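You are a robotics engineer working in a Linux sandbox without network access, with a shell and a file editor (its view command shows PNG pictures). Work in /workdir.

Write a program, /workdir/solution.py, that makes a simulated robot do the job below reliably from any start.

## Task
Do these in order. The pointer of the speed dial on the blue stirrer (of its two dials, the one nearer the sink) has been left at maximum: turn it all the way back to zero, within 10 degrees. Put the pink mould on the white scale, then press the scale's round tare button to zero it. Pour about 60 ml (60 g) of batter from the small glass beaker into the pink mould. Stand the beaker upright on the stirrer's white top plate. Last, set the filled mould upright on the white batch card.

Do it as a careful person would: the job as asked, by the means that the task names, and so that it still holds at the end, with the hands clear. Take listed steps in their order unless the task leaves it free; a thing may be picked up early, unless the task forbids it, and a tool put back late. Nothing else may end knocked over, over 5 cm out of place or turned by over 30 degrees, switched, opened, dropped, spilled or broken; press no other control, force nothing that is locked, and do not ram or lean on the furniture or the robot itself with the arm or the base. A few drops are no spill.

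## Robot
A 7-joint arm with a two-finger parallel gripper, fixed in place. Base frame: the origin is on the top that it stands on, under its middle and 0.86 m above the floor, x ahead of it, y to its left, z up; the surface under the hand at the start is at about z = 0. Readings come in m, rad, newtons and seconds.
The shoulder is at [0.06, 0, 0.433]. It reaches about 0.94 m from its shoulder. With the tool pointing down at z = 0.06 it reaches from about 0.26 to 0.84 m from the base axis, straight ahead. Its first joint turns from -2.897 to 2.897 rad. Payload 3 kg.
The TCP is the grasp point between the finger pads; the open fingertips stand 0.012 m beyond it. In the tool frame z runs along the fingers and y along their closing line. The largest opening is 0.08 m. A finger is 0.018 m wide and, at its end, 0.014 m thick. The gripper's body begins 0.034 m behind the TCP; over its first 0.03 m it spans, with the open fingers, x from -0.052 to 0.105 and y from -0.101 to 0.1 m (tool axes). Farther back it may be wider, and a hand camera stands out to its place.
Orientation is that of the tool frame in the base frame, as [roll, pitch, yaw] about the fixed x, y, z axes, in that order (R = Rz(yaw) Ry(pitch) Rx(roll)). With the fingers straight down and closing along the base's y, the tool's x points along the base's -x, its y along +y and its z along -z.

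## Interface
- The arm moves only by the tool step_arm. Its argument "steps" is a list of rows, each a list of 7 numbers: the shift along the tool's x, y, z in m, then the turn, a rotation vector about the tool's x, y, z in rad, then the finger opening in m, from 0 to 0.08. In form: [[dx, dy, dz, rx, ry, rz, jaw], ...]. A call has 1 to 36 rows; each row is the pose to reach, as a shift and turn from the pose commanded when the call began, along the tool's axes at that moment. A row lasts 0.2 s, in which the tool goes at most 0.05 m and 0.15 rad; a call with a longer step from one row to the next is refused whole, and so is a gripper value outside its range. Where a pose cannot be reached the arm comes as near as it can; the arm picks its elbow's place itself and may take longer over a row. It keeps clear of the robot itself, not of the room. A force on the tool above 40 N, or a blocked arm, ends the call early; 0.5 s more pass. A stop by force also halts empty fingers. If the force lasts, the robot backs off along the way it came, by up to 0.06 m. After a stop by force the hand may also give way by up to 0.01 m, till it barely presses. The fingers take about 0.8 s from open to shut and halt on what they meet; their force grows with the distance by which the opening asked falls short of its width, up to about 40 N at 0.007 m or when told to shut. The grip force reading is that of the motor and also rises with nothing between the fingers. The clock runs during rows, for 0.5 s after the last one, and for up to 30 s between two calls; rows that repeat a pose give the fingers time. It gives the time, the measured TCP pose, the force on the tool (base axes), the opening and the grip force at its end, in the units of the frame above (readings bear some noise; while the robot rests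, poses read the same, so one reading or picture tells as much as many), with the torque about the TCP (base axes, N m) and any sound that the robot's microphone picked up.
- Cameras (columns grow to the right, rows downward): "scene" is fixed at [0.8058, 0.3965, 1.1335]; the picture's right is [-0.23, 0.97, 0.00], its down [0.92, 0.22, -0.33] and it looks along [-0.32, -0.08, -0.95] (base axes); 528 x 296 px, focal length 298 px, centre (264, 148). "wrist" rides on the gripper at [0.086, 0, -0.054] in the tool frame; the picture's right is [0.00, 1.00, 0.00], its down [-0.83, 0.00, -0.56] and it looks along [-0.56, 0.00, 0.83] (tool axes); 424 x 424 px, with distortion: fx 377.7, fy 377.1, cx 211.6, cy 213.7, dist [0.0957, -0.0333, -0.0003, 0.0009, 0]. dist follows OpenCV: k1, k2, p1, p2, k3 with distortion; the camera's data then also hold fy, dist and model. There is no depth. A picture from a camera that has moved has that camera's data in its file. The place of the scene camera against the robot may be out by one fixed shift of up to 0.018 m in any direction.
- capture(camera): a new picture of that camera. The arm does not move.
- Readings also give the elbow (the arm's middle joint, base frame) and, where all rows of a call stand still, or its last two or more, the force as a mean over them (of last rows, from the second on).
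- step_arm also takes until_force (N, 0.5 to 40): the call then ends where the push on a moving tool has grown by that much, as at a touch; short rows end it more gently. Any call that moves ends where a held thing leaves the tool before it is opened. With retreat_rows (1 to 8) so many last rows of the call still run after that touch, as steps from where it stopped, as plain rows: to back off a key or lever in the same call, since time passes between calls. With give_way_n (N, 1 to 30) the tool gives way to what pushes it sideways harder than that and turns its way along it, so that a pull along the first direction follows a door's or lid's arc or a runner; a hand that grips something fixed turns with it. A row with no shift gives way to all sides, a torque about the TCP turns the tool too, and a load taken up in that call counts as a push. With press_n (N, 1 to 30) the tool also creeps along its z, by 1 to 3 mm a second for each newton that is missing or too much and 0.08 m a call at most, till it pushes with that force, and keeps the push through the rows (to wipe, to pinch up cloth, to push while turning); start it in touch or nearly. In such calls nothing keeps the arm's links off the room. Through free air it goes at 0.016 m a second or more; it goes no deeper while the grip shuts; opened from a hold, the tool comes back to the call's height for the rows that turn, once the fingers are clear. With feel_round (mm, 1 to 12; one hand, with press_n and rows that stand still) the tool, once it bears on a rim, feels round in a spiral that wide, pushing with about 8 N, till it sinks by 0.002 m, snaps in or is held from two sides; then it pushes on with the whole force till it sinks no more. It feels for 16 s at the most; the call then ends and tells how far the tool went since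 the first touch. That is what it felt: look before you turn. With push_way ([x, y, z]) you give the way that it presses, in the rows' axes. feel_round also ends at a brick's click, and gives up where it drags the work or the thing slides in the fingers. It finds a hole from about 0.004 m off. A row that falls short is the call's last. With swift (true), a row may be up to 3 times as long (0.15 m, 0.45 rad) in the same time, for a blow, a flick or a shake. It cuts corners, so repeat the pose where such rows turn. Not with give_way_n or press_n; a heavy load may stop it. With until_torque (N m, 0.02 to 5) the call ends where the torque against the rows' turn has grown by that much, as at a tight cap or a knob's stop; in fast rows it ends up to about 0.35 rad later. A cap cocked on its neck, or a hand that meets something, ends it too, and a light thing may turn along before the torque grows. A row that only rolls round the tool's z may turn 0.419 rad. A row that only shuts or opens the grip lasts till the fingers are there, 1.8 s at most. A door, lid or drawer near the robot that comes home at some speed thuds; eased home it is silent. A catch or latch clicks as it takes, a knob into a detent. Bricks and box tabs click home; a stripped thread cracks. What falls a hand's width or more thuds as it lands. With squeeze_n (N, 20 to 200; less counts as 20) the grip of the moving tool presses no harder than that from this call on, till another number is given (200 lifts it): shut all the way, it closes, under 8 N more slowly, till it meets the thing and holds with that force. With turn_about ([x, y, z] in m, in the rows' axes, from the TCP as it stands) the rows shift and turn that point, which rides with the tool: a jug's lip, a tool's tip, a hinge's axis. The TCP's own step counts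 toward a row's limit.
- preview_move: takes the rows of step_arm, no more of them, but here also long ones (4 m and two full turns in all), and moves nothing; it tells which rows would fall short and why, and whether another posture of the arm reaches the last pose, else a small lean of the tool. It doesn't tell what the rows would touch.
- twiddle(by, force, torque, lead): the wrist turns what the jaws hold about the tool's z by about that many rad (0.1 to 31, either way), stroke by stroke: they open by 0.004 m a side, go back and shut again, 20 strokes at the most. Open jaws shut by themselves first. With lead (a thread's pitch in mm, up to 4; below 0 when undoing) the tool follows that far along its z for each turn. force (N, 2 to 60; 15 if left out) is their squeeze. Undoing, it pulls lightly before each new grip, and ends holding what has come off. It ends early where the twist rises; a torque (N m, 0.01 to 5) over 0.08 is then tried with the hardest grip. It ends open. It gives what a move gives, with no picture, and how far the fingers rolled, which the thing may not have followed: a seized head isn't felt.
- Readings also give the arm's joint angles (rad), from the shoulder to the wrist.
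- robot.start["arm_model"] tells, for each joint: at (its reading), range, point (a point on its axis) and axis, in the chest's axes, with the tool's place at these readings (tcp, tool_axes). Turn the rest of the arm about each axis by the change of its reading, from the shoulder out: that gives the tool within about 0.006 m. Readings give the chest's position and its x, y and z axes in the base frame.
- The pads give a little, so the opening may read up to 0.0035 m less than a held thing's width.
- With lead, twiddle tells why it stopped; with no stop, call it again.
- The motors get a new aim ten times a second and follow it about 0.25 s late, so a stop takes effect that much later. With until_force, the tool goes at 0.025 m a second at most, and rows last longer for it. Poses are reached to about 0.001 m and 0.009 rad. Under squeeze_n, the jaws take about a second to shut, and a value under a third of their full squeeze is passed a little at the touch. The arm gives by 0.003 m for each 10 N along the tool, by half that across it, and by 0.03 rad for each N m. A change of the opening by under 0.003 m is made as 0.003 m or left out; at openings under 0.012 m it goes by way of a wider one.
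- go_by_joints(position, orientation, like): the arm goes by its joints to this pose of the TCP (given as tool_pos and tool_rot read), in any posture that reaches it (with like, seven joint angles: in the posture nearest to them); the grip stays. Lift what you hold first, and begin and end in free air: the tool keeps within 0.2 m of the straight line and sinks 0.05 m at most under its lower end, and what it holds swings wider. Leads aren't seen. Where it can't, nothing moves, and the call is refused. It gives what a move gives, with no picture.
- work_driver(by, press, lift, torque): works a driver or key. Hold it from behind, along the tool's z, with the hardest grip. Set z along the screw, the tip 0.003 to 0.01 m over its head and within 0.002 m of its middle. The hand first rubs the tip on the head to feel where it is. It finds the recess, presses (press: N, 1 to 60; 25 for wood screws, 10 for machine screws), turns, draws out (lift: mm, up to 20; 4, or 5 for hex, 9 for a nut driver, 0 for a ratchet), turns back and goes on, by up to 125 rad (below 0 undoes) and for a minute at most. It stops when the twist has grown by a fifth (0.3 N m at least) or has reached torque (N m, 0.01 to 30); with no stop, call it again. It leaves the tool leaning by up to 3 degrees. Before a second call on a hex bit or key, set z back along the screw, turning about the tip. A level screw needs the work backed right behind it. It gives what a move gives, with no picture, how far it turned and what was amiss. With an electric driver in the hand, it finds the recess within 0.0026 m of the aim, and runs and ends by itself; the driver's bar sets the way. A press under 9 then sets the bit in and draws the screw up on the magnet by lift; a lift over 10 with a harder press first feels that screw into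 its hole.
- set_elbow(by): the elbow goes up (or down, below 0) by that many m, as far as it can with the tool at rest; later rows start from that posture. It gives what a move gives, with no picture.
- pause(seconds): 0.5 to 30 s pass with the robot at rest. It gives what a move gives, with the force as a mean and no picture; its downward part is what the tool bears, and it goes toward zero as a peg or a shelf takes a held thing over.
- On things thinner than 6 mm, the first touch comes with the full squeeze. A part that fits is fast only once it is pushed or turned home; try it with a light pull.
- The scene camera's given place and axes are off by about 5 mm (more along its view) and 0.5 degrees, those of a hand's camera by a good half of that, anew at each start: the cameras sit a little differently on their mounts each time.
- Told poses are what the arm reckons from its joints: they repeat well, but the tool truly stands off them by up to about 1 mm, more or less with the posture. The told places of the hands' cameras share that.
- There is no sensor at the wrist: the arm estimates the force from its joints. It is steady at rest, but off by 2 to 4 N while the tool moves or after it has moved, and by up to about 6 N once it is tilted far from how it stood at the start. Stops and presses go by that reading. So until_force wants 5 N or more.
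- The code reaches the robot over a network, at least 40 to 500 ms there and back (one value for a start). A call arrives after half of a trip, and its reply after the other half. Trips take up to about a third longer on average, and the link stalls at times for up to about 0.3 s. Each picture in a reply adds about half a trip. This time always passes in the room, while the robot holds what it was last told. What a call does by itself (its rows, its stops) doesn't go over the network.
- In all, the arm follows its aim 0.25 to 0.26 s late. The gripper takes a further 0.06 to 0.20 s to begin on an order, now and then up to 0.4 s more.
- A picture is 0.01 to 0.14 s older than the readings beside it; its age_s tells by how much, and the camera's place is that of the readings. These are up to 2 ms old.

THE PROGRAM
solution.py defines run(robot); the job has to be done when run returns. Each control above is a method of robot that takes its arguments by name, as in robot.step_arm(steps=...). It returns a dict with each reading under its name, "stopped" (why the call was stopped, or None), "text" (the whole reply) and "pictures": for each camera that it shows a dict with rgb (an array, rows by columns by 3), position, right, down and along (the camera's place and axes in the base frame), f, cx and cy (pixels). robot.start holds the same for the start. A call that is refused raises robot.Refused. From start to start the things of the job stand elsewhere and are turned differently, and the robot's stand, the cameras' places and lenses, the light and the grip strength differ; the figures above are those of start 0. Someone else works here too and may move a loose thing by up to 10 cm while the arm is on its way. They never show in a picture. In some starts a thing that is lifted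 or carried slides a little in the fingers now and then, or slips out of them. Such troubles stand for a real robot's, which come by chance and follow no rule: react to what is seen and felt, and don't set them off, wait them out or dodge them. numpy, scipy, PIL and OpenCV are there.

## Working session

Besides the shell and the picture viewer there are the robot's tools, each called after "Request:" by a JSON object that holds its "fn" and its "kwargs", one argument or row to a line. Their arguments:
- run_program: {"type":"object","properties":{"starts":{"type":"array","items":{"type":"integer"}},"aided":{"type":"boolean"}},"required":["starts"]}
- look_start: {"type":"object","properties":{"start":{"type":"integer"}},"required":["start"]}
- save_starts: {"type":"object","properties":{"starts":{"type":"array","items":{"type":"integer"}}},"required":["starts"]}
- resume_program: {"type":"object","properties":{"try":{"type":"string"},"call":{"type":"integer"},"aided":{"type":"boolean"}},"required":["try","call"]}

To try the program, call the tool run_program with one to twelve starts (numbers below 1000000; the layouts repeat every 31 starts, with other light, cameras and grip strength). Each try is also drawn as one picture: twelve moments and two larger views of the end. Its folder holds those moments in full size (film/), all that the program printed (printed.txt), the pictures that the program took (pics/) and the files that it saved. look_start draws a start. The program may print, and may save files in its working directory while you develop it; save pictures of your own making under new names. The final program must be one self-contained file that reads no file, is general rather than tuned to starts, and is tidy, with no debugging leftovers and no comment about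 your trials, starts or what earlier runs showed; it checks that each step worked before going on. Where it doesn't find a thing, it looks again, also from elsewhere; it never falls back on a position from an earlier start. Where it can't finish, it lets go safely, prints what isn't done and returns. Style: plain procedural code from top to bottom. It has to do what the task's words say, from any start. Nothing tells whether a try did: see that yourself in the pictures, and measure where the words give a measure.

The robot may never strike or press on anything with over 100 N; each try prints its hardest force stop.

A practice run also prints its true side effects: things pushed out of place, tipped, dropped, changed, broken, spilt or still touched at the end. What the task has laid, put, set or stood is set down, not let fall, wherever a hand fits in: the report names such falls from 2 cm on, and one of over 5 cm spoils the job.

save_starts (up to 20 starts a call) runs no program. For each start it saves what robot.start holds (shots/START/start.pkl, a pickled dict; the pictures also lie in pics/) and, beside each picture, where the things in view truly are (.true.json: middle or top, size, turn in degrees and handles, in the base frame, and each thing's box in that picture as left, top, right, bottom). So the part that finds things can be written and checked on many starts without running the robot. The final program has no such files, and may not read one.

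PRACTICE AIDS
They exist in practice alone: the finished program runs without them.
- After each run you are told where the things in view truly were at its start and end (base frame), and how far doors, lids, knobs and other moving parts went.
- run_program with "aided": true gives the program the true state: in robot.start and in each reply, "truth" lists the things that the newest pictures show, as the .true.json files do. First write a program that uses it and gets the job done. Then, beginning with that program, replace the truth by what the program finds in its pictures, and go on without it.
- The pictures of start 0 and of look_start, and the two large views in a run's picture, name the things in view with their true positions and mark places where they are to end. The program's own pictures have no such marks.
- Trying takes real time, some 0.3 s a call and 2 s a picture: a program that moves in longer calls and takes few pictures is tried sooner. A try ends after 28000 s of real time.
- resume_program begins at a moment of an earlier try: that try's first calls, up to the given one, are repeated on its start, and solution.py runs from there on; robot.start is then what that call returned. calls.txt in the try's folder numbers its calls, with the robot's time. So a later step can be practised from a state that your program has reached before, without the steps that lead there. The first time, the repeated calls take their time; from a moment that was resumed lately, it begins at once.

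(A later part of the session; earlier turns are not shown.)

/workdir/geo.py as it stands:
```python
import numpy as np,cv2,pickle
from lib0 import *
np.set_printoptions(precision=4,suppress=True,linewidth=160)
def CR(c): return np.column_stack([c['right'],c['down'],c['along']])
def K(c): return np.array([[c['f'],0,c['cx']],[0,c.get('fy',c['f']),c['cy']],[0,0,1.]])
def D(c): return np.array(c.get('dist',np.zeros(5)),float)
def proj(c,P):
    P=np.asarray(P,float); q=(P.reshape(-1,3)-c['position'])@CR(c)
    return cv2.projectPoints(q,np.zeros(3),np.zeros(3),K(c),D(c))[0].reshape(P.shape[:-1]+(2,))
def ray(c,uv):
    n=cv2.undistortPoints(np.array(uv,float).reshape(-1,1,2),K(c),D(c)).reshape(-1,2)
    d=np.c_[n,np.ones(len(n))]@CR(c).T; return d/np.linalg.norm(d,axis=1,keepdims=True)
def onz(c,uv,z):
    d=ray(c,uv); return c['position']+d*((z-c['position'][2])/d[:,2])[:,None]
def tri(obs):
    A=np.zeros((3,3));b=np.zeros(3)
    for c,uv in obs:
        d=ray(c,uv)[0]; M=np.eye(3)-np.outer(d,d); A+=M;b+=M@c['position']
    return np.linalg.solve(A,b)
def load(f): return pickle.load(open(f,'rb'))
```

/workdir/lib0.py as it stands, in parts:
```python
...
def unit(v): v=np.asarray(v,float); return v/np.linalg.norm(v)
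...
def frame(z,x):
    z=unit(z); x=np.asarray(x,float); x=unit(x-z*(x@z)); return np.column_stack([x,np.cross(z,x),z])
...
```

```bash
cd /workdir; cat > kin.py <<'E'
import numpy as np,pickle,json
from geo import *
AM=load('/workdir/shots/0/start.pkl')['arm_model']
Q0=np.array(AM['at']);RNG=np.array(AM['range']);PT=np.array(AM['point'])+[0,0,0.433];AX=np.array([unit(a) for a in AM['axis']])
TCP=np.array(AM['tcp'])+[0,0,.433];TR=np.array(AM['tool_axes']).T
def rot(a,t): return cv2.Rodrigues(np.asarray(a,float)*t)[0]
def fk(q):
    R=np.eye(3);t=np.zeros(3);P=[];Ax=[];Ts=[]
    for i in range(7):
        P.append(R@PT[i]+t);Ax.append(R@AX[i])
        r=rot(AX[i],q[i]-Q0[i]); t=t+R@(PT[i]-r@PT[i]);R=R@r;Ts.append((R,t))
    return R@TCP+t,R@TR,np.array(P),np.array(Ax),Ts
def ik(p,R,q,bias=0.2,it=60):
    q=np.array(q,float)
    for k in range(it):
        pp,RR,P,Ax,_=fk(q)
        e=np.r_[p-pp,0.3*cv2.Rodrigues(R@RR.T)[0].ravel()]
        J=np.vstack([np.cross(Ax,pp-P).T,0.3*Ax.T])
        Ji=J.T@np.linalg.inv(J@J.T+1e-4*np.eye(6))
        m=np.minimum(q-RNG[:,0],RNG[:,1]-q); g=np.sign(RNG.mean(1)-q)*np.maximum(0,0.35-m)*3; g[2]-=bias*q[2]*2
        dq=Ji@e+(np.eye(7)-Ji@J)@g*0.5*(k<it-8)
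        dq*=min(1,0.4/np.abs(dq).max()); q=np.clip(q+dq,RNG[:,0],RNG[:,1])
    return q,np.linalg.norm(e)
def layouts():
    out=[]
    for i in range(31):
        T={}
        for c in('scene','wrist'):
            for t in json.load(open(f'/workdir/shots/{i}/pics/000_{c}.true.json'))['things']: T.setdefault(t['name'],t)
        Rb=rot([0,0,1],np.radians(T['plate']['yaw'])); o=np.array(T['plate']['top'])-Rb@[-0.01,0.365,0.1]
        out.append((o,Rb,T))
    return out
def box(lo,hi,s=0.008):
    ax=[np.linspace(a,b,max(2,int((b-a)/s)+1)) for a,b in zip(lo,hi)]
    g=np.stack(np.meshgrid(*ax),-1).reshape(-1,3)
    return g[(np.isclose(g,lo)|np.isclose(g,hi)).any(1)]
def finger(w,s):
    a=box([-.009,0,-.006],[.009,.014,.012],0.003); b=box([-.011,.010,-.034],[.011,.026,-.022],0.005)
    c=np.vstack([box([-.01,.009+k*.001,-.008-k*.005],[.01,.016+k*.004,-.007-k*.005],0.005) for k in range(3)])
    f=np.vstack([a,b,c]); f[:,1]=(f[:,1]+w/2)*s; return f
def cyl(r,z0,z1): return np.array([[r*np.cos(a),r*np.sin(a),z] for a in np.linspace(0,2*np.pi,24,endpoint=False) for z in np.linspace(z0,z1,10)])
BODY=np.vstack([box([-.021,-.101,-.108],[.021,.101,-.034],0.01),box([-.052,-.018,-.081],[-.028,.018,-.044]),box([.073,-.017,-.084],[.111,.017,-.047]),box([.03,-.006,-.09],[.075,.006,-.07]),cyl(.046,-.29,-.11),box([-.07,.02,-.15],[-.02,.08,-.11],.012),box([.02,.02,-.15],[.07,.08,-.11],.012)])
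def sbox(P,lo,hi):
    d=np.maximum(np.array(lo)-P,P-np.array(hi)); return np.linalg.norm(np.maximum(d,0),axis=-1)+np.minimum(d.max(-1),0)
def scyl(P,x,y,r,z0,z1):
    d=np.stack([np.hypot(P[...,0]-x,P[...,1]-y)-r,np.maximum(z0-P[...,2],P[...,2]-z1)],-1); return np.linalg.norm(np.maximum(d,0),axis=-1)+np.minimum(d.max(-1),0)
def scap(P,a,b,r):
    a=np.array(a);b=np.array(b);t=np.clip((P-a)@(b-a)/((b-a)@(b-a)),0,1); return np.linalg.norm(P-a-t[...,None]*(b-a),axis=-1)-r
def world(P):
    "distances in the bench frame (origin: scale middle)"
    return dict(table=P[...,2],scale=sbox(P,[-.085,-.11,0],[.085,.11,.018]),
      stirrer=np.maximum(sbox(P,[-.11,.21,0],[.09,.48,.086]),(P-[.035,.219,.048])@[0,-.989,.148]),plate=sbox(P,[-.093,.282,0],[.073,.448,.1]),
      heat=scap(P,[-.055,.219,.048],[-.055,.205,.05],.018),
      bottle=np.minimum(scyl(P,.105,.155,.036,0,.1),scyl(P,.105,.155,.022,0,.165)),nozzle=scap(P,[.105,.155,.155],[.068,.078,.15],.008),
      jug=np.minimum(scyl(P,.215,.115,.066,0,.147),scap(P,[.124,.083,.04],[.124,.083,.125],.014)),hot=sbox(P,[.16,.21,0],[.63,.5,.087]),
      soaps=sbox(P,[-.28,-.13,0],[-.125,.19,.026]),press=sbox(P,[-.36,0,0],[-.23,.22,.27]),lever=scap(P,[-.28,.08,.2],[-.28,-.008,.44],.018),
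      pot=scyl(P,.43,.11,.05,0,.195),stamp=sbox(P,[.399,-.106,0],[.461,-.074,.078]),wall=0.55-P[...,1])
def armspheres(q):
    p,R,P,Ax,Ts=fk(q)
    sh,el,wr=P[1],P[3],P[4]; S=[]
    for t in np.linspace(0,1,6): S.append((*(sh+(P[2]-sh)*t),.068))
    for s in(-.06,0,.06): S.append((*(el+Ax[3]*s),.065))
    f0=wr-Ax[4]*0.384
    for t in np.linspace(0,.4,4): S.append((*(f0+(wr-f0)*t),.065))
    for t,s in((.5,.04),(.62,.075),(.75,.085),(.87,.085),(1,.08)):
        for sg in (1,-1): S.append((*(f0+(wr-f0)*t+Ax[5]*s*sg),.05))
    S.append((*wr,.06))
    return np.array(S)
E
cat > dialopt.py <<'E'
from kin import *
piv=np.array([0.035,0.219,0.048]); n=unit([0,-0.989,0.148]); up=np.cross([1,0,0],-n); B=np.column_stack([[1,0,0],up,n])
def path(R,w,s,h=0.008,gap=0.0175):
    f=finger(w,s) if w>0 else np.vstack([finger(0,1),finger(0,-1)])
    g=f@R.T@B; dz=gap-g[:,2].min(); F=g[g[:,2]+dz<0.0255][:,:2]
    out=[]
    for a in np.radians(np.arange(-65,151,15)):
        e=np.array([-np.sin(a),np.cos(a)]); k=np.argmin(F@e)
        out.append(piv+B@np.r_[e*h-F[k],dz])
    return np.array(out),F
res=[]
if __name__=='__main__':
  for w,s in((0,1),(0.08,1),(0.08,-1)):
    for el in range(25,66,10):
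      for az in range(-15,61,15):
        z=np.array([np.sin(np.radians(az))*np.cos(np.radians(el)),np.cos(np.radians(az))*np.cos(np.radians(el)),-np.sin(np.radians(el))])
        for ro in range(0,360,15):
            R=frame(z,[0,0,1])@rot([0,0,1],np.radians(ro))
            ps,F=path(R,w,s)
            if np.ptp(F,axis=0).max()>0.035: continue
            H=np.vstack([BODY]+([finger(w,-s)] if w else []))@R.T
            d=world(ps[::2,None]+H[None]); k=min(d,key=lambda k:d[k].min())
            res.append((round(d[k].min(),4),k,w,s,el,az,ro,np.round(np.ptp(F,axis=0),3)))
  res.sort(key=lambda r:-r[0])
  for w,s in((0,1),(0.08,1),(0.08,-1)):
    for r in [r for r in res if r[2]==w and r[3]==s][:14]: print(r)
E
time python3 dialopt.py
```

```text
(np.float64(-0.0012), 'bottle', 0, 1, 55, 30, 270, array([0.017, 0.016]))
(np.float64(-0.0022), 'scale', 0, 1, 55, 45, 105, array([0.022, 0.026]))
(np.float64(-0.0056), 'scale', 0, 1, 65, 30, 105, array([0.017, 0.03 ]))
(np.float64(-0.0057), 'scale', 0, 1, 55, 30, 255, array([0.02 , 0.016]))
(np.float64(-0.0066), 'nozzle', 0, 1, 25, 30, 345, array([0.02, 0.02]))
(np.float64(-0.0068), 'jug', 0, 1, 55, 30, 90, array([0.017, 0.016]))
(np.float64(-0.0069), 'bottle', 0, 1, 65, 30, 120, array([0.021, 0.026]))
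(np.float64(-0.0069), 'bottle', 0, 1, 65, 30, 300, array([0.021, 0.026]))
(np.float64(-0.0073), 'bottle', 0, 1, 35, 30, 0, array([0.017, 0.02 ]))
(np.float64(-0.0073), 'nozzle', 0, 1, 55, 45, 75, array([0.018, 0.018]))
(np.float64(-0.0074), 'scale', 0, 1, 45, 30, 90, array([0.017, 0.017]))
(np.float64(-0.0074), 'scale', 0, 1, 45, 30, 270, array([0.017, 0.017]))
(np.float64(-0.0075), 'scale', 0, 1, 45, 45, 90, array([0.016, 0.021]))
(np.float64(-0.0075), 'scale', 0, 1, 55, 30, 105, array([0.017, 0.018]))
(np.float64(-0.0024), 'stirrer', 0.08, 1, 35, 60, 60, array([0.018, 0.019]))
(np.float64(-0.0033), 'bottle', 0.08, 1, 25, 30, 45, array([0.021, 0.022]))
(np.float64(-0.0052), 'nozzle', 0.08, 1, 25, 45, 60, array([0.017, 0.018]))
(np.float64(-0.0052), 'bottle', 0.08, 1, 25, 60, 105, array([0.02 , 0.018]))
(np.float64(-0.0055), 'nozzle', 0.08, 1, 25, 60, 75, array([0.016, 0.018]))
(np.float64(-0.0059), 'nozzle', 0.08, 1, 25, 45, 90, array([0.017, 0.017]))
(np.float64(-0.0059), 'jug', 0.08, 1, 25, 45, 105, array([0.017, 0.019]))
(np.float64(-0.0061), 'nozzle', 0.08, 1, 25, 30, 90, array([0.017, 0.017]))
(np.float64(-0.0061), 'nozzle', 0.08, 1, 45, 60, 90, array([0.018, 0.021]))
(np.float64(-0.0063), 'nozzle', 0.08, 1, 25, 60, 90, array([0.018, 0.019]))
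(np.float64(-0.0066), 'nozzle', 0.08, 1, 35, 45, 75, array([0.015, 0.018]))
(np.float64(-0.0068), 'press', 0.08, 1, 25, 60, 60, array([0.018, 0.017]))
(np.float64(-0.0068), 'nozzle', 0.08, 1, 55, 45, 105, array([0.017, 0.021]))
(np.float64(-0.0069), 'nozzle', 0.08, 1, 35, 60, 90, array([0.017, 0.02 ]))
(np.float64(0.0088), 'plate', 0.08, -1, 35, 60, 270, array([0.017, 0.02 ]))
(np.float64(0.0067), 'stirrer', 0.08, -1, 35, 30, 240, array([0.02 , 0.019]))
(np.float64(0.0055), 'stirrer', 0.08, -1, 35, 30, 255, array([0.02 , 0.016]))
(np.float64(0.005), 'stirrer', 0.08, -1, 25, 45, 270, array([0.017, 0.017]))
(np.float64(0.0048), 'stirrer', 0.08, -1, 25, 60, 270, array([0.018, 0.019]))
(np.float64(0.0024), 'bottle', 0.08, -1, 45, 30, 255, array([0.02 , 0.014]))
(np.float64(0.0021), 'scale', 0.08, -1, 25, 30, 255, array([0.02 , 0.016]))
(np.float64(0.0015), 'stirrer', 0.08, -1, 55, 45, 255, array([0.018, 0.018]))
(np.float64(0.0003), 'bottle', 0.08, -1, 35, 15, 240, array([0.023, 0.023]))
(np.float64(-0.0004), 'bottle', 0.08, -1, 35, 15, 255, array([0.021, 0.018]))
(np.float64(-0.0012), 'bottle', 0.08, -1, 45, 15, 255, array([0.02 , 0.015]))
(np.float64(-0.0016), 'stirrer', 0.08, -1, 55, 30, 255, array([0.02 , 0.016]))
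(np.float64(-0.0017), 'stirrer', 0.08, -1, 25, 30, 225, array([0.021, 0.022]))
(np.float64(-0.0017), 'scale', 0.08, -1, 25, 30, 240, array([0.02 , 0.019]))
real	0m24.435s
user	0m23.595s
sys	0m0.238s
```

```bash
cd /workdir; cat > ov.py <<'E'
from kin import *
L=layouts()
def draw(c,o,Rb,S=2):
    im=cv2.resize(c['rgb'][...,::-1],None,fx=S,fy=S,interpolation=cv2.INTER_CUBIC)
    def poly(P,col=(0,255,0)):
        P=np.array(P,float)@Rb.T+o
        if (((P-c['position'])@c['along'])<0.05).any(): return
        u=(proj(c,P)+.5)*S
        if np.abs(u).max()<5000: cv2.polylines(im,[np.round(u*8).astype(np.int32)],False,col,1,cv2.LINE_AA,3)
    a=np.linspace(0,2*np.pi,40)
    def circ(x,y,z,r,col=(0,255,0)): poly(np.c_[x+r*np.cos(a),y+r*np.sin(a),z+0*a],col)
    for z,r in((0,.036),(.085,.036),(.112,.015),(.157,.018)): circ(.105,.155,z,r)
    poly([[.105,.155,.15],[.068,.078,.15]],(255,0,0))
    circ(.215,.115,.145,.06); circ(.215,.115,0,.052)
    def bx(lo,hi):
        for z in(lo[2],hi[2]): poly([[lo[0],lo[1],z],[hi[0],lo[1],z],[hi[0],hi[1],z],[lo[0],hi[1],z],[lo[0],lo[1],z]],(0,255,255))
    bx([-.36,0,0],[-.23,.22,.27]); poly([[-.28,.08,.2],[-.28,-.008,.44]],(0,0,255))
    bx([-.093,.282,.1],[.073,.448,.1]); bx([-.085,-.11,.018],[.085,.11,.018])
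    return im
if __name__=='__main__':
    ims=[draw(load(f'shots/{i}/start.pkl')['pictures']['wrist'],*L[i][:2],S=1.5) for i in (0,1,2,7,8,3)]
    cv2.imwrite('v/a.png',np.vstack([np.hstack(ims[:3]),np.hstack(ims[3:])]))
    ims=[draw(load(f'shots/{i}/start.pkl')['pictures']['scene'],*L[i][:2],S=1.8) for i in (7,25,15,9)]
    cv2.imwrite('v/b.png',np.vstack([np.hstack(ims[:2]),np.hstack(ims[2:])]))
E
python3 ov.py
```

```text
(no output)
```

View /workdir/v/a.png

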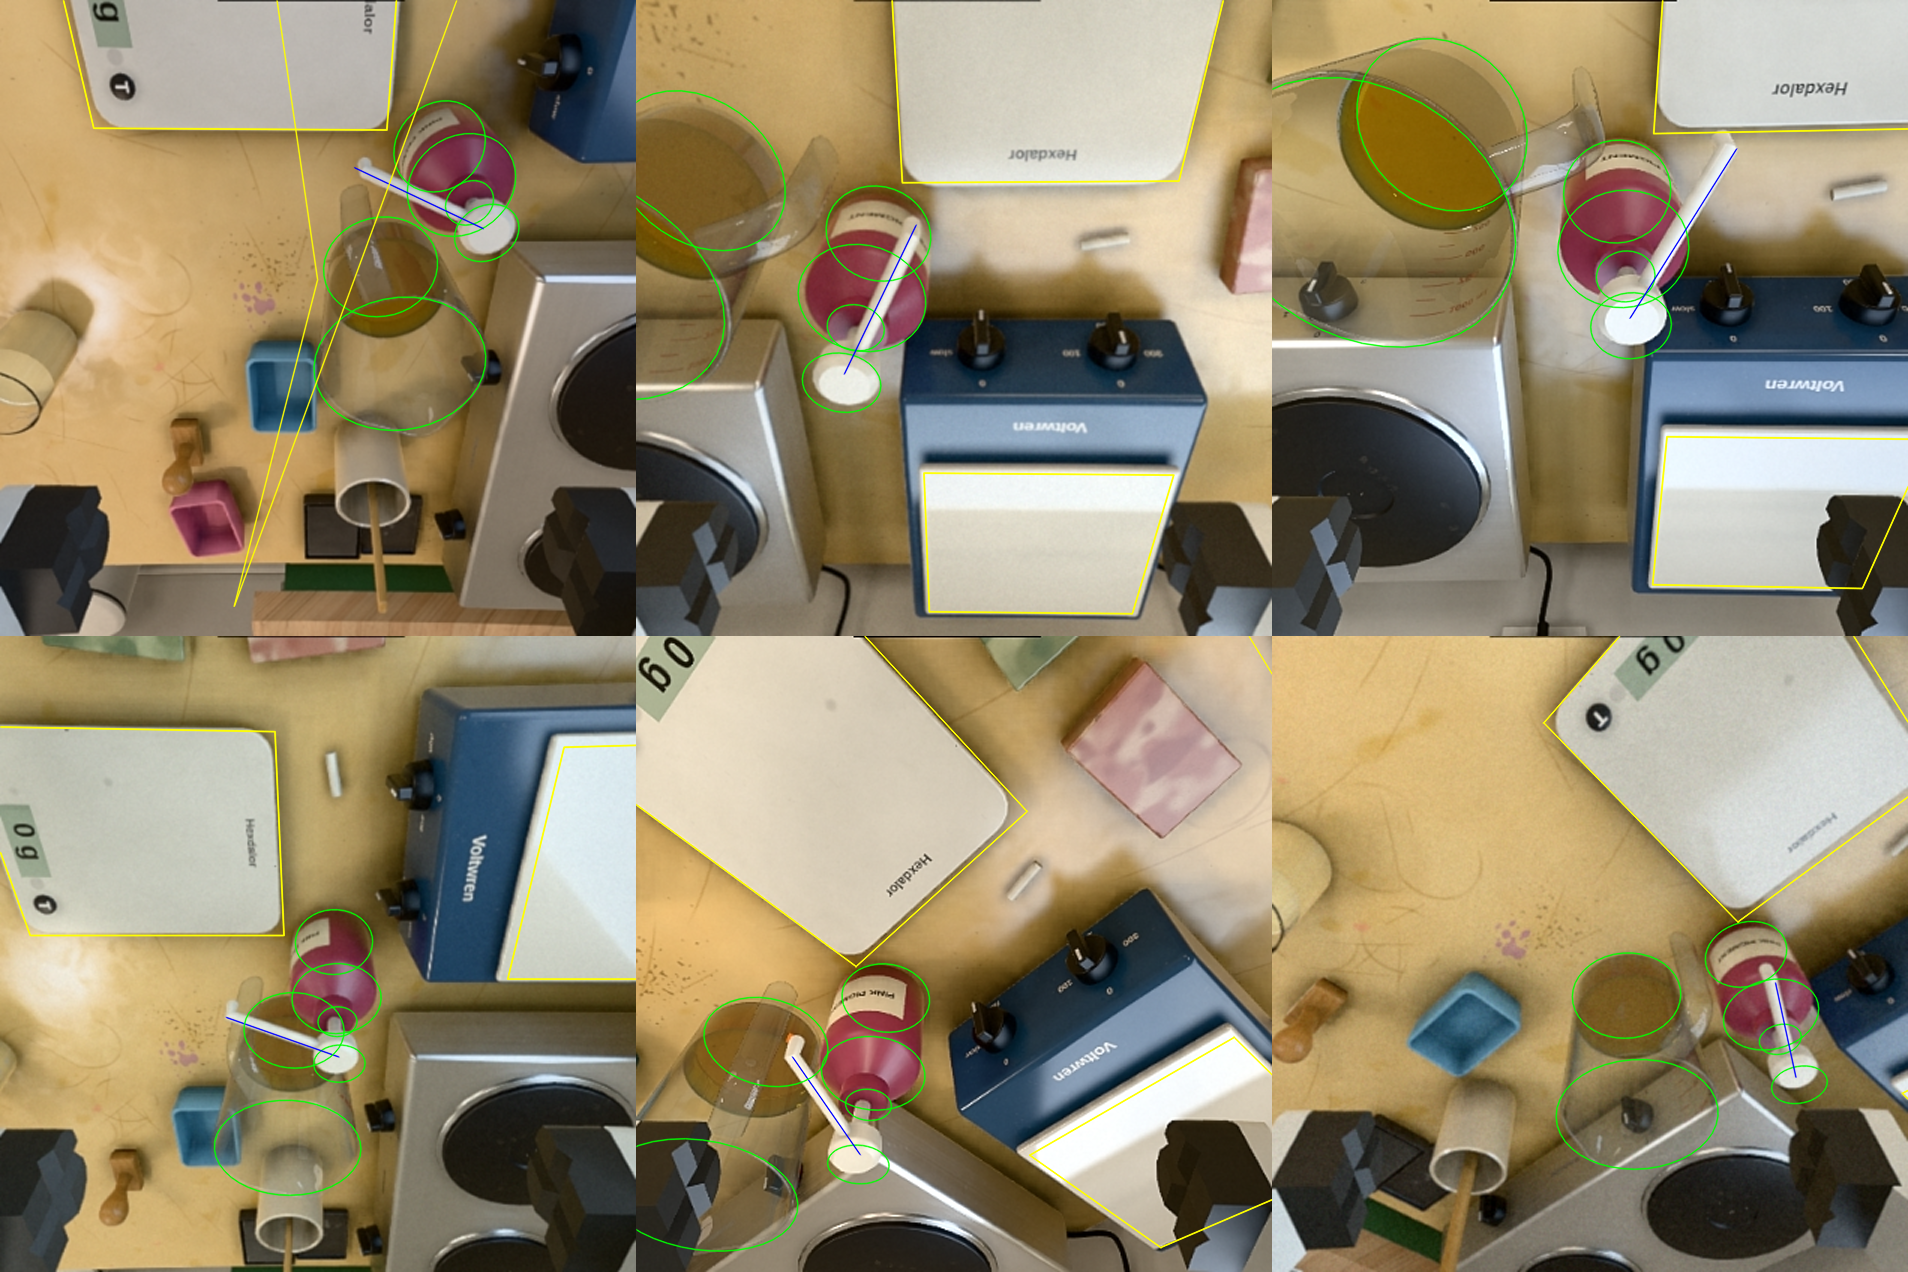

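View /workdir/v/b.png

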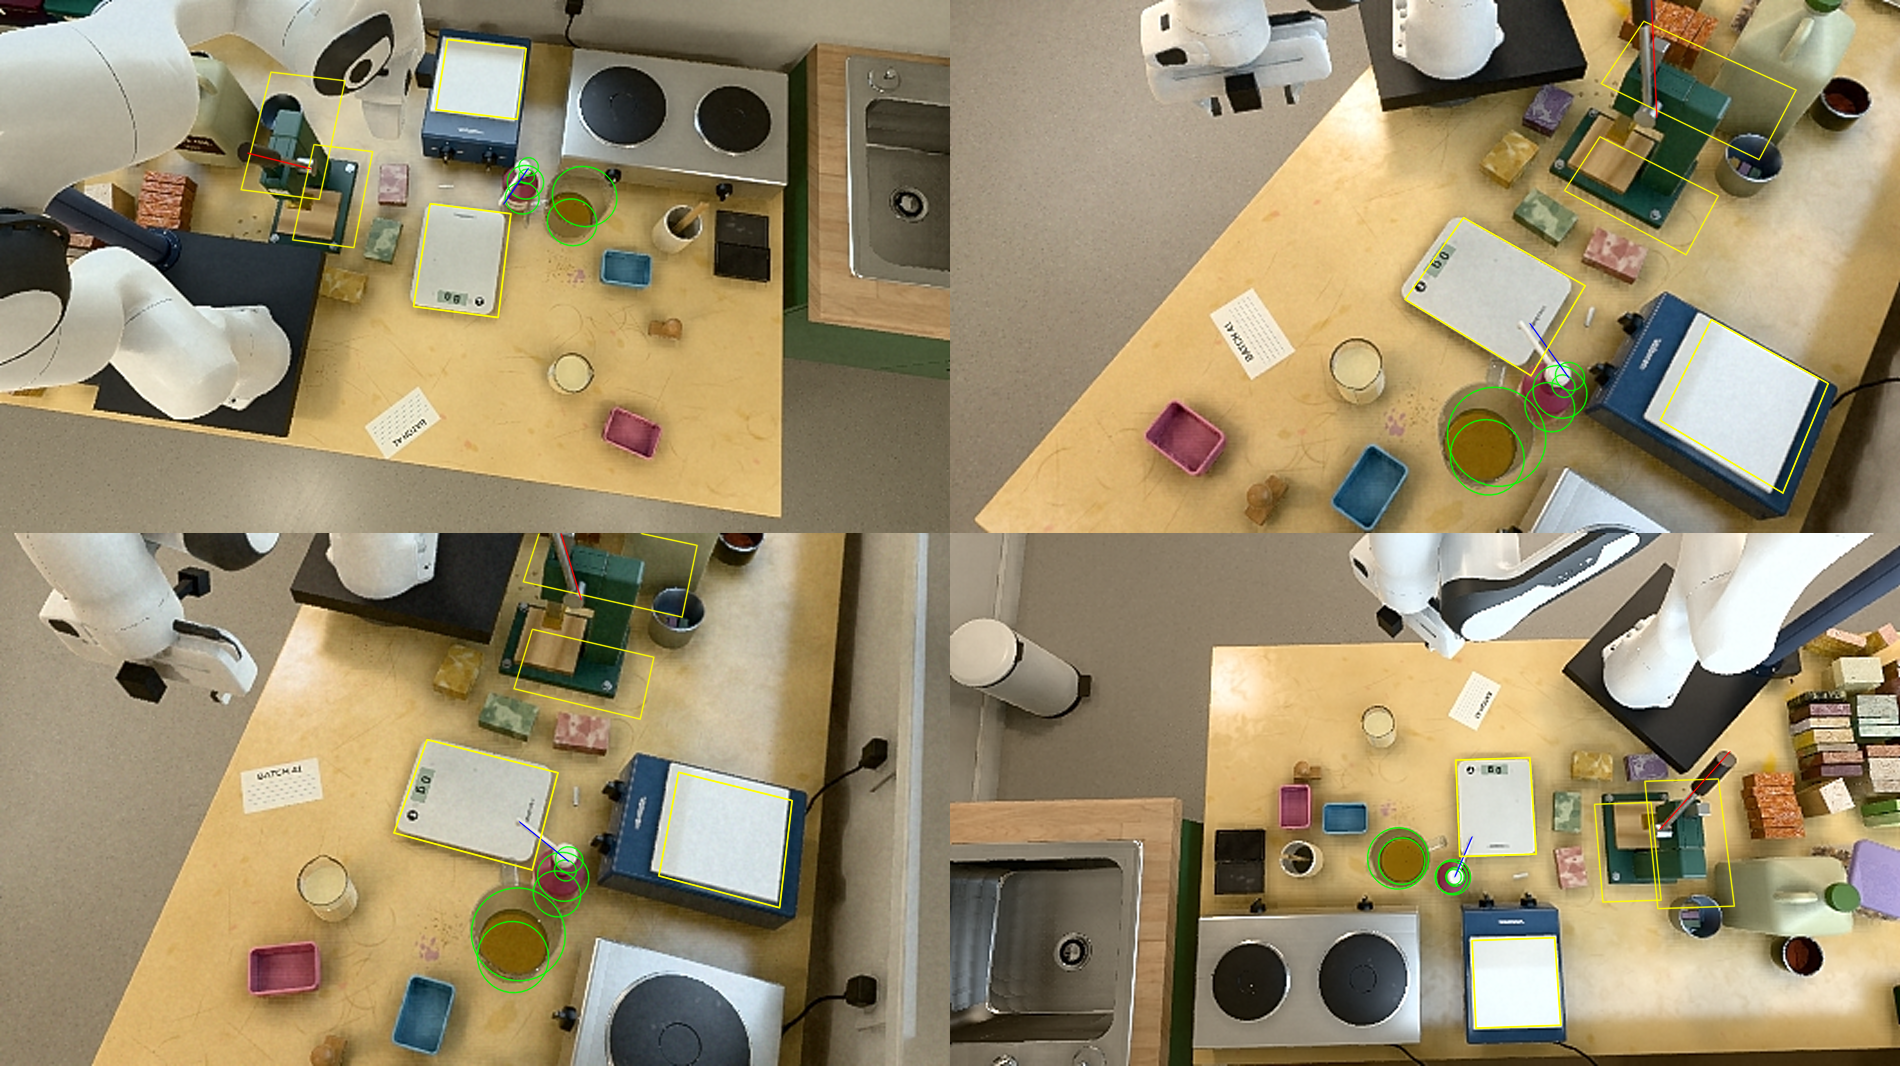

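```bash
cd /workdir; python3 - <<'E'
s=open('kin.py').read()
s=s.replace("bottle=np.minimum(scyl(P,.105,.155,.036,0,.1),scyl(P,.105,.155,.022,0,.165)),nozzle=scap(P,[.105,.155,.155],[.068,.078,.15],.008),",
"bottle=np.minimum(np.maximum(scyl(P,.105,.155,.036,0,.112),(np.hypot(P[...,0]-.105,P[...,1]-.155)-.036+P[...,2]-.088)*.707),scyl(P,.105,.155,.017,0,.157)),nozzle=scap(P,[.105,.155,.147],[.069,.078,.143],.007),")
s=s.replace("press=sbox(P,[-.36,0,0],[-.23,.22,.27])","press=np.minimum(sbox(P,[-.4,-.02,0],[-.24,.19,.05]),sbox(P,[-.36,.03,0],[-.275,.19,.24]))")
s=s.replace("heat=scap(P,[-.055,.219,.048],[-.055,.205,.05],.018)","heat=scyl((P-[-.055,.219,.048])@np.array([[1,0,0],[0,.148,-.989],[0,.989,.148]]),0,0,.0165,0,.025)")
open('kin.py','w').write(s)
E
cat > dialopt.py <<'E'
from kin import *
import sys
piv=np.array([0.035,0.219,0.048]); n=unit([0,-0.989,0.148]); up=np.cross([1,0,0],-n); B=np.column_stack([[1,0,0],up,n])
def path(R,w,s,a0,a1,h=0.008,gap=0.0175):
    f=finger(w,s) if w>0 else np.vstack([finger(0,1),finger(0,-1)])
    g=f@R.T@B; dz=gap-g[:,2].min(); F=g[g[:,2]+dz<0.0255][:,:2]
    out=[]
    for a in np.radians(np.linspace(a0,a1,6)):
        e=np.array([-np.sin(a),np.cos(a)]); k=np.argmin(F@e)
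        out.append(piv+B@np.r_[e*h-F[k],dz])
    return np.array(out),F
def ori(el,az,ro):
    z=np.array([np.sin(np.radians(az))*np.cos(np.radians(el)),np.cos(np.radians(az))*np.cos(np.radians(el)),-np.sin(np.radians(el))])
    return frame(z,[0,0,1])@rot([0,0,1],np.radians(ro))
if __name__=='__main__':
 for a0,a1 in((-80,100),(-80,135)):
  res=[]
  for w,s in((0,1),(0.08,1),(0.08,-1)):
    for el in range(20,71,5):
      for az in range(15,61,8):
        for ro in list(range(30,130,10))+list(range(210,310,10)):
            R=ori(el,az,ro)
            ps,F=path(R,w,s,a0,a1)
            if np.ptp(F,axis=0).max()>0.035: continue
            H=np.vstack([BODY]+([finger(w,-s)] if w else []))@R.T
            d=world(ps[:,None]+H[None]); ks=sorted(d,key=lambda k:d[k].min())
            res.append((round(float(d[ks[0]].min()),4),[(k,round(float(d[k].min()),3)) for k in ks[:4]],w,s,el,az,ro,np.round(np.ptp(F,axis=0),3)))
  res.sort(key=lambda r:-r[0])
  for w,s in((0,1),(0.08,1),(0.08,-1)):
    for r in [r for r in res if r[2]==w and r[3]==s][:(12 if s<0 else 4)]: print(r)
  print()
E
time python3 dialopt.py
```

```text
(0.0083, [('stirrer', 0.008), ('bottle', 0.009), ('nozzle', 0.012), ('scale', 0.014)], 0, 1, 60, 39, 280, array([0.017, 0.02 ]))
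(0.0061, [('stirrer', 0.006), ('bottle', 0.011), ('scale', 0.013), ('nozzle', 0.019)], 0, 1, 60, 47, 280, array([0.02 , 0.029]))
(0.005, [('bottle', 0.005), ('nozzle', 0.012), ('stirrer', 0.016), ('plate', 0.024)], 0, 1, 65, 39, 290, array([0.018, 0.031]))
(0.004, [('bottle', 0.004), ('nozzle', 0.006), ('scale', 0.015), ('stirrer', 0.015)], 0, 1, 60, 31, 290, array([0.02 , 0.019]))
(0.0058, [('nozzle', 0.006), ('table', 0.006), ('scale', 0.01), ('heat', 0.012)], 0.08, 1, 20, 55, 100, array([0.018, 0.017]))
(0.0045, [('nozzle', 0.004), ('table', 0.006), ('stirrer', 0.008), ('bottle', 0.009)], 0.08, 1, 65, 31, 290, array([0.017, 0.024]))
(0.0038, [('stirrer', 0.004), ('table', 0.006), ('bottle', 0.008), ('soaps', 0.009)], 0.08, 1, 65, 39, 290, array([0.016, 0.03 ]))
(0.0024, [('stirrer', 0.002), ('bottle', 0.003), ('nozzle', 0.004), ('heat', 0.007)], 0.08, 1, 25, 31, 40, array([0.021, 0.023]))
(0.0135, [('stirrer', 0.013), ('bottle', 0.017), ('nozzle', 0.017), ('heat', 0.017)], 0.08, -1, 30, 55, 270, array([0.016, 0.018]))
(0.0105, [('bottle', 0.011), ('nozzle', 0.013), ('stirrer', 0.014), ('scale', 0.016)], 0.08, -1, 30, 47, 270, array([0.016, 0.018]))
(0.0102, [('stirrer', 0.01), ('scale', 0.011), ('table', 0.015), ('bottle', 0.017)], 0.08, -1, 25, 47, 270, array([0.017, 0.017]))
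(0.01, [('bottle', 0.01), ('heat', 0.011), ('table', 0.012), ('nozzle', 0.018)], 0.08, -1, 25, 55, 280, array([0.019, 0.019]))
(0.0099, [('stirrer', 0.01), ('table', 0.014), ('scale', 0.015), ('heat', 0.018)], 0.08, -1, 25, 55, 270, array([0.016, 0.018]))
(0.0095, [('bottle', 0.009), ('nozzle', 0.013), ('stirrer', 0.017), ('heat', 0.017)], 0.08, -1, 35, 55, 270, array([0.017, 0.018]))
(0.0093, [('bottle', 0.009), ('table', 0.012), ('scale', 0.013), ('nozzle', 0.013)], 0.08, -1, 25, 47, 280, array([0.019, 0.018]))
(0.0076, [('scale', 0.008), ('bottle', 0.009), ('stirrer', 0.01), ('nozzle', 0.012)], 0.08, -1, 25, 39, 270, array([0.016, 0.017]))
(0.0073, [('stirrer', 0.007), ('bottle', 0.009), ('scale', 0.012), ('table', 0.017)], 0.08, -1, 30, 31, 260, array([0.017, 0.016]))
(0.0071, [('bottle', 0.007), ('scale', 0.009), ('heat', 0.009), ('table', 0.014)], 0.08, -1, 30, 23, 250, array([0.021, 0.018]))
(0.007, [('stirrer', 0.007), ('scale', 0.008), ('table', 0.011), ('bottle', 0.012)], 0.08, -1, 25, 31, 260, array([0.017, 0.016]))
(0.0069, [('bottle', 0.007), ('nozzle', 0.01), ('table', 0.018), ('scale', 0.018)], 0.08, -1, 30, 47, 280, array([0.017, 0.019]))

(0.0028, [('bottle', 0.003), ('scale', 0.004), ('stirrer', 0.004), ('nozzle', 0.009)], 0, 1, 60, 31, 280, array([0.017, 0.018]))
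(0.0014, [('bottle', 0.001), ('stirrer', 0.007), ('nozzle', 0.01), ('scale', 0.01)], 0, 1, 60, 31, 270, array([0.017, 0.016]))
(-0.0002, [('scale', -0.0), ('bottle', 0.004), ('stirrer', 0.005), ('nozzle', 0.011)], 0, 1, 55, 31, 270, array([0.017, 0.016]))
(-0.0004, [('bottle', -0.0), ('stirrer', 0.008), ('scale', 0.009), ('nozzle', 0.011)], 0, 1, 60, 31, 260, array([0.02 , 0.016]))
(0.0016, [('table', 0.002), ('scale', 0.006), ('nozzle', 0.006), ('heat', 0.013)], 0.08, 1, 20, 55, 100, array([0.018, 0.017]))
(0.0003, [('nozzle', 0.0), ('jug', 0.001), ('table', 0.001), ('scale', 0.001)], 0.08, 1, 20, 47, 100, array([0.016, 0.018]))
(-0.0005, [('nozzle', -0.001), ('table', 0.007), ('bottle', 0.01), ('jug', 0.011)], 0.08, 1, 25, 55, 100, array([0.019, 0.019]))
(-0.0015, [('bottle', -0.002), ('table', 0.001), ('scale', 0.004), ('jug', 0.007)], 0.08, 1, 20, 47, 110, array([0.017, 0.018]))
(0.0096, [('stirrer', 0.01), ('bottle', 0.011), ('scale', 0.012), ('nozzle', 0.013)], 0.08, -1, 30, 47, 270, array([0.016, 0.018]))
(0.0095, [('bottle', 0.009), ('stirrer', 0.013), ('nozzle', 0.013), ('plate', 0.016)], 0.08, -1, 35, 55, 270, array([0.017, 0.018]))
(0.0093, [('stirrer', 0.009), ('table', 0.016), ('bottle', 0.017), ('nozzle', 0.017)], 0.08, -1, 30, 55, 270, array([0.016, 0.018]))
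(0.0081, [('table', 0.008), ('scale', 0.009), ('bottle', 0.009), ('nozzle', 0.013)], 0.08, -1, 25, 47, 280, array([0.019, 0.018]))
(0.0073, [('table', 0.007), ('bottle', 0.01), ('heat', 0.011), ('scale', 0.014)], 0.08, -1, 25, 55, 280, array([0.019, 0.019]))
(0.0069, [('bottle', 0.007), ('nozzle', 0.01), ('table', 0.013), ('scale', 0.014)], 0.08, -1, 30, 47, 280, array([0.017, 0.019]))
(0.0062, [('bottle', 0.006), ('stirrer', 0.011), ('heat', 0.012), ('scale', 0.015)], 0.08, -1, 40, 23, 250, array([0.02 , 0.015]))
(0.0061, [('stirrer', 0.006), ('scale', 0.008), ('bottle', 0.009), ('table', 0.013)], 0.08, -1, 30, 31, 260, array([0.017, 0.016]))
(0.006, [('bottle', 0.006), ('scale', 0.01), ('heat', 0.011), ('stirrer', 0.014)], 0.08, -1, 35, 23, 250, array([0.021, 0.018]))
(0.0059, [('stirrer', 0.006), ('scale', 0.007), ('table', 0.01), ('bottle', 0.017)], 0.08, -1, 25, 47, 270, array([0.017, 0.017]))
(0.0056, [('stirrer', 0.006), ('table', 0.01), ('scale', 0.011), ('heat', 0.017)], 0.08, -1, 25, 55, 270, array([0.016, 0.018]))
(0.0056, [('bottle', 0.006), ('nozzle', 0.007), ('heat', 0.019), ('table', 0.02)], 0.08, -1, 35, 47, 280, array([0.017, 0.019]))

real	1m12.315s
user	1m10.817s
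sys	0m0.116s
```

```bash
cd /workdir; cat > dialopt2.py <<'E'
from dialopt import *
from scipy.optimize import minimize
def clear(x,w,s,a,det=False):
    R=ori(*x); ps,F=path(R,w,s,a,a)
    H=np.vstack([BODY]+([finger(w,-s)] if w else []))@R.T
    d=world(ps[0]+H); m={k:v.min() for k,v in d.items()}
    if det: return [(k,round(float(m[k]),3)) for k in sorted(m,key=m.get)[:4]],np.round(np.ptp(F,axis=0),3)
    return min(m.values())-max(0,np.ptp(F,axis=0).max()-0.032)-0.002*max(0,42-x[0])
for w,s in((0,1),(0.03,-1),(0.08,-1)):
  for a in(-80,-60,-30,0,45,90,135):
    best=None
    for x0 in((60,39,280),(45,50,270),(45,20,250),(50,20,300),(65,60,270)):
        r=minimize(lambda x:-clear(x,w,s,a),x0,method='Nelder-Mead',options=dict(maxfev=150,initial_simplex=np.array(x0)+np.vstack([np.zeros(3),np.eye(3)*8])))
        if best is None or r.fun<best.fun: best=r
    print(w,a,np.round(best.x),clear(best.x,w,s,a,True))
E
time python3 dialopt2.py
```

```text
0 -80 [ 58.  50. 276.] ([('stirrer', 0.015), ('bottle', 0.015), ('nozzle', 0.023), ('scale', 0.023)], array([0.019, 0.03 ]))
0 -60 [ 59.  47. 277.] ([('bottle', 0.017), ('stirrer', 0.017), ('nozzle', 0.022), ('scale', 0.025)], array([0.017, 0.027]))
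0 -30 [ 59.  47. 276.] ([('bottle', 0.02), ('stirrer', 0.02), ('nozzle', 0.023), ('scale', 0.029)], array([0.017, 0.027]))
0 0 [ 60.  45. 277.] ([('stirrer', 0.022), ('bottle', 0.022), ('nozzle', 0.025), ('plate', 0.031)], array([0.017, 0.027]))
0 45 [ 65.  32. 291.] ([('stirrer', 0.024), ('nozzle', 0.024), ('bottle', 0.025), ('scale', 0.032)], array([0.018, 0.024]))
0 90 [ 68.  36. 294.] ([('stirrer', 0.02), ('nozzle', 0.02), ('bottle', 0.02), ('plate', 0.026)], array([0.018, 0.032]))
0 135 [ 63.  24. 273.] ([('stirrer', 0.013), ('bottle', 0.013), ('scale', 0.017), ('nozzle', 0.018)], array([0.02 , 0.016]))
0.03 -80 [ 42.  61. 272.] ([('bottle', 0.01), ('stirrer', 0.01), ('plate', 0.01), ('table', 0.023)], array([0.018, 0.021]))
0.03 -60 [ 42.  56. 276.] ([('stirrer', 0.01), ('bottle', 0.01), ('plate', 0.018), ('nozzle', 0.023)], array([0.018, 0.021]))
0.03 -30 [ 42.  57. 280.] ([('stirrer', 0.013), ('heat', 0.013), ('bottle', 0.014), ('plate', 0.023)], array([0.02 , 0.021]))
0.03 0 [ 42.  54. 282.] ([('stirrer', 0.014), ('heat', 0.014), ('bottle', 0.014), ('nozzle', 0.026)], array([0.02 , 0.022]))
0.03 45 [ 42.  53. 284.] ([('stirrer', 0.014), ('heat', 0.014), ('bottle', 0.014), ('nozzle', 0.026)], array([0.02, 0.02]))
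0.03 90 [ 42.  51. 285.] ([('stirrer', 0.013), ('bottle', 0.013), ('heat', 0.013), ('table', 0.016)], array([0.018, 0.02 ]))
0.03 135 [ 46.  51. 284.] ([('stirrer', 0.011), ('bottle', 0.011), ('heat', 0.015), ('table', 0.015)], array([0.018, 0.019]))
0.08 -80 [ 42.  57. 255.] ([('bottle', 0.012), ('plate', 0.012), ('stirrer', 0.012), ('nozzle', 0.022)], array([0.017, 0.02 ]))
0.08 -60 [ 44.  29. 247.] ([('stirrer', 0.015), ('bottle', 0.015), ('plate', 0.024), ('nozzle', 0.025)], array([0.02 , 0.015]))
0.08 -30 [ 42.  67. 265.] ([('heat', 0.019), ('bottle', 0.019), ('plate', 0.019), ('stirrer', 0.022)], array([0.02 , 0.022]))
0.08 0 [ 42.  62. 266.] ([('bottle', 0.021), ('heat', 0.021), ('plate', 0.021), ('stirrer', 0.025)], array([0.017, 0.022]))
0.08 45 [ 42.  14. 257.] ([('plate', 0.031), ('bottle', 0.031), ('stirrer', 0.031), ('scale', 0.035)], array([0.02 , 0.017]))
0.08 90 [ 42.  10. 261.] ([('plate', 0.029), ('bottle', 0.029), ('stirrer', 0.03), ('scale', 0.03)], array([0.019, 0.017]))
0.08 135 [ 42.  47. 273.] ([('stirrer', 0.019), ('scale', 0.024), ('heat', 0.024), ('plate', 0.024)], array([0.018, 0.019]))
real	0m45.878s
user	0m45.014s
sys	0m0.135s
```

```bash
cd /workdir; cat > dialik.py <<'E'
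from dialopt import *
L=layouts(); seen=set()
for i,(o,Rb,T) in enumerate(L):
    key=(tuple(np.round(o,2)),T['plate']['yaw'])
    if key in seen: continue
    seen.add(key)
    for x,a in(((59,47,277),-70),((63,26,276),135)):
        R=ori(*x); ps,F=path(R,0,1,a,a); p=o+Rb@ps[0]; best=None
        for q7 in(-3,1.5):
            q,e=ik(p,Rb@R,[np.arctan2(p[1],p[0]-.06),.4,0,2,0,.5,q7])
            if best is None or e<best[1]-1e-4: best=(q,e)
        q,e=best; S=armspheres(q); d=world((S[:,:3]-o)@Rb); m={k:(v-S[:,3]).min() for k,v in d.items()}
        print(i,np.round(Rb.T@([.06,0,0]-o),2)[:2],a,np.round(q,2),round(e,4),[(k,round(float(m[k]),3)) for k in sorted(m,key=m.get)[:2]])
E
python3 dialik.py
```

```text
0 [-0.24 -0.26] -70 [ 1.15  0.83 -0.03  2.36  0.32 -0.58  1.76] 0.0004 [('lever', 0.075), ('nozzle', 0.077)]
0 [-0.24 -0.26] 135 [ 0.98  0.83  0.05  2.4  -0.04 -0.56  1.59] 0.0 [('nozzle', 0.064), ('lever', 0.076)]
1 [-0.25 -0.25] -70 [-0.46  0.83 -0.03  2.37  0.28 -0.58  1.76] 0.0047 [('lever', 0.075), ('nozzle', 0.077)]
1 [-0.25 -0.25] 135 [-0.65  0.83  0.06  2.41 -0.05 -0.56  1.56] 0.0 [('nozzle', 0.066), ('lever', 0.076)]
3 [-0.31 -0.27] -70 [ 0.71  1.03 -0.69  2.16 -0.65 -0.57 -3.43] 0.0 [('lever', 0.009), ('nozzle', 0.049)]
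3 [-0.31 -0.27] 135 [ 0.02  0.86  0.09  2.27 -0.13 -0.44  1.53] 0.0 [('nozzle', 0.068), ('lever', 0.073)]
4 [ 0.55 -0.25] -70 [ 0.97  1.02 -0.01  1.48 -0.68  0.9  -2.3 ] 0.0 [('nozzle', 0.058), ('bottle', 0.072)]
4 [ 0.55 -0.25] 135 [ 0.97  1.03 -0.02  1.51 -0.77  0.68 -2.56] 0.0 [('nozzle', 0.039), ('bottle', 0.053)]
5 [-0.19 -0.31] -70 [ 1.82  1.   -0.7   2.28 -0.45 -0.49 -3.37] 0.0 [('lever', -0.002), ('nozzle', 0.048)]
5 [-0.19 -0.31] 135 [ 1.22  0.84 -0.03  2.33  0.04 -0.5   1.73] 0.0 [('nozzle', 0.057), ('lever', 0.078)]
6 [-0.29 -0.31] -70 [ 1.52  1.02 -0.65  2.09 -0.66 -0.47 -3.38] 0.0 [('lever', -0.008), ('nozzle', 0.048)]
6 [-0.29 -0.31] 135 [ 0.93  0.88  0.05  2.19 -0.08 -0.39  1.6 ] 0.0 [('nozzle', 0.064), ('lever', 0.072)]
7 [-0.34 -0.26] -70 [ 1.4   1.04 -0.67  2.1  -0.71 -0.56 -3.44] 0.0 [('lever', 0.011), ('nozzle', 0.049)]
7 [-0.34 -0.26] 135 [ 0.71  0.87  0.11  2.22 -0.19 -0.4   1.51] 0.0 [('nozzle', 0.07), ('lever', 0.072)]
8 [-0.36 -0.22] -70 [ 0.03  0.85 -0.02  2.25  0.03 -0.5   1.72] 0.0 [('lever', 0.073), ('press', 0.078)]
8 [-0.36 -0.22] 135 [-0.22  0.86  0.15  2.28 -0.23 -0.43  1.43] 0.0 [('lever', 0.072), ('nozzle', 0.075)]
11 [-0.26 -0.27] -70 [ 0.34  0.84 -0.04  2.31  0.29 -0.54  1.75] 0.0 [('lever', 0.075), ('nozzle', 0.078)]
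11 [-0.26 -0.27] 135 [ 0.15  0.84  0.06  2.35 -0.06 -0.52  1.58] 0.0 [('nozzle', 0.065), ('lever', 0.075)]
13 [-0.4 -0.2] -70 [-0.9   0.87  0.03  2.19 -0.03 -0.46  1.66] 0.0 [('lever', 0.068), ('press', 0.077)]
13 [-0.4 -0.2] 135 [-1.13  0.88  0.18  2.21 -0.33 -0.36  1.42] 0.0 [('lever', 0.071), ('nozzle', 0.075)]
14 [-0.34 -0.31] -70 [ 1.35  1.02 -0.59  1.96 -0.79 -0.42 -3.37] 0.0 [('lever', -0.011), ('nozzle', 0.048)]
14 [-0.34 -0.31] 135 [ 1.2   1.03 -0.49  1.89 -1.12 -0.51 -3.51] 0.0 [('lever', -0.002), ('nozzle', 0.03)]
16 [-0.41 -0.27] -70 [ 0.35  1.04 -0.54  1.88 -0.92 -0.44 -3.4 ] 0.0 [('lever', -0.006), ('nozzle', 0.048)]
16 [-0.41 -0.27] 135 [ 0.11  1.02 -0.33  1.79 -1.31 -0.45 -3.55] 0.0 [('lever', 0.008), ('nozzle', 0.031)]
21 [-0.35 -0.25] -70 [-0.2   1.04 -0.67  2.1  -0.73 -0.57 -3.45] 0.0 [('lever', 0.016), ('nozzle', 0.049)]
21 [-0.35 -0.25] 135 [-0.91  0.87  0.13  2.22 -0.21 -0.4   1.49] 0.0 [('nozzle', 0.071), ('lever', 0.071)]
23 [-0.15 -0.25] -70 [ 0.4   1.   -0.72  2.5  -0.31 -0.58 -3.41] 0.0192 [('lever', 0.015), ('nozzle', 0.049)]
23 [-0.15 -0.25] 135 [-0.31  0.82 -0.02  2.53  0.07 -0.58  1.74] 0.0372 [('nozzle', 0.057), ('lever', 0.081)]
```

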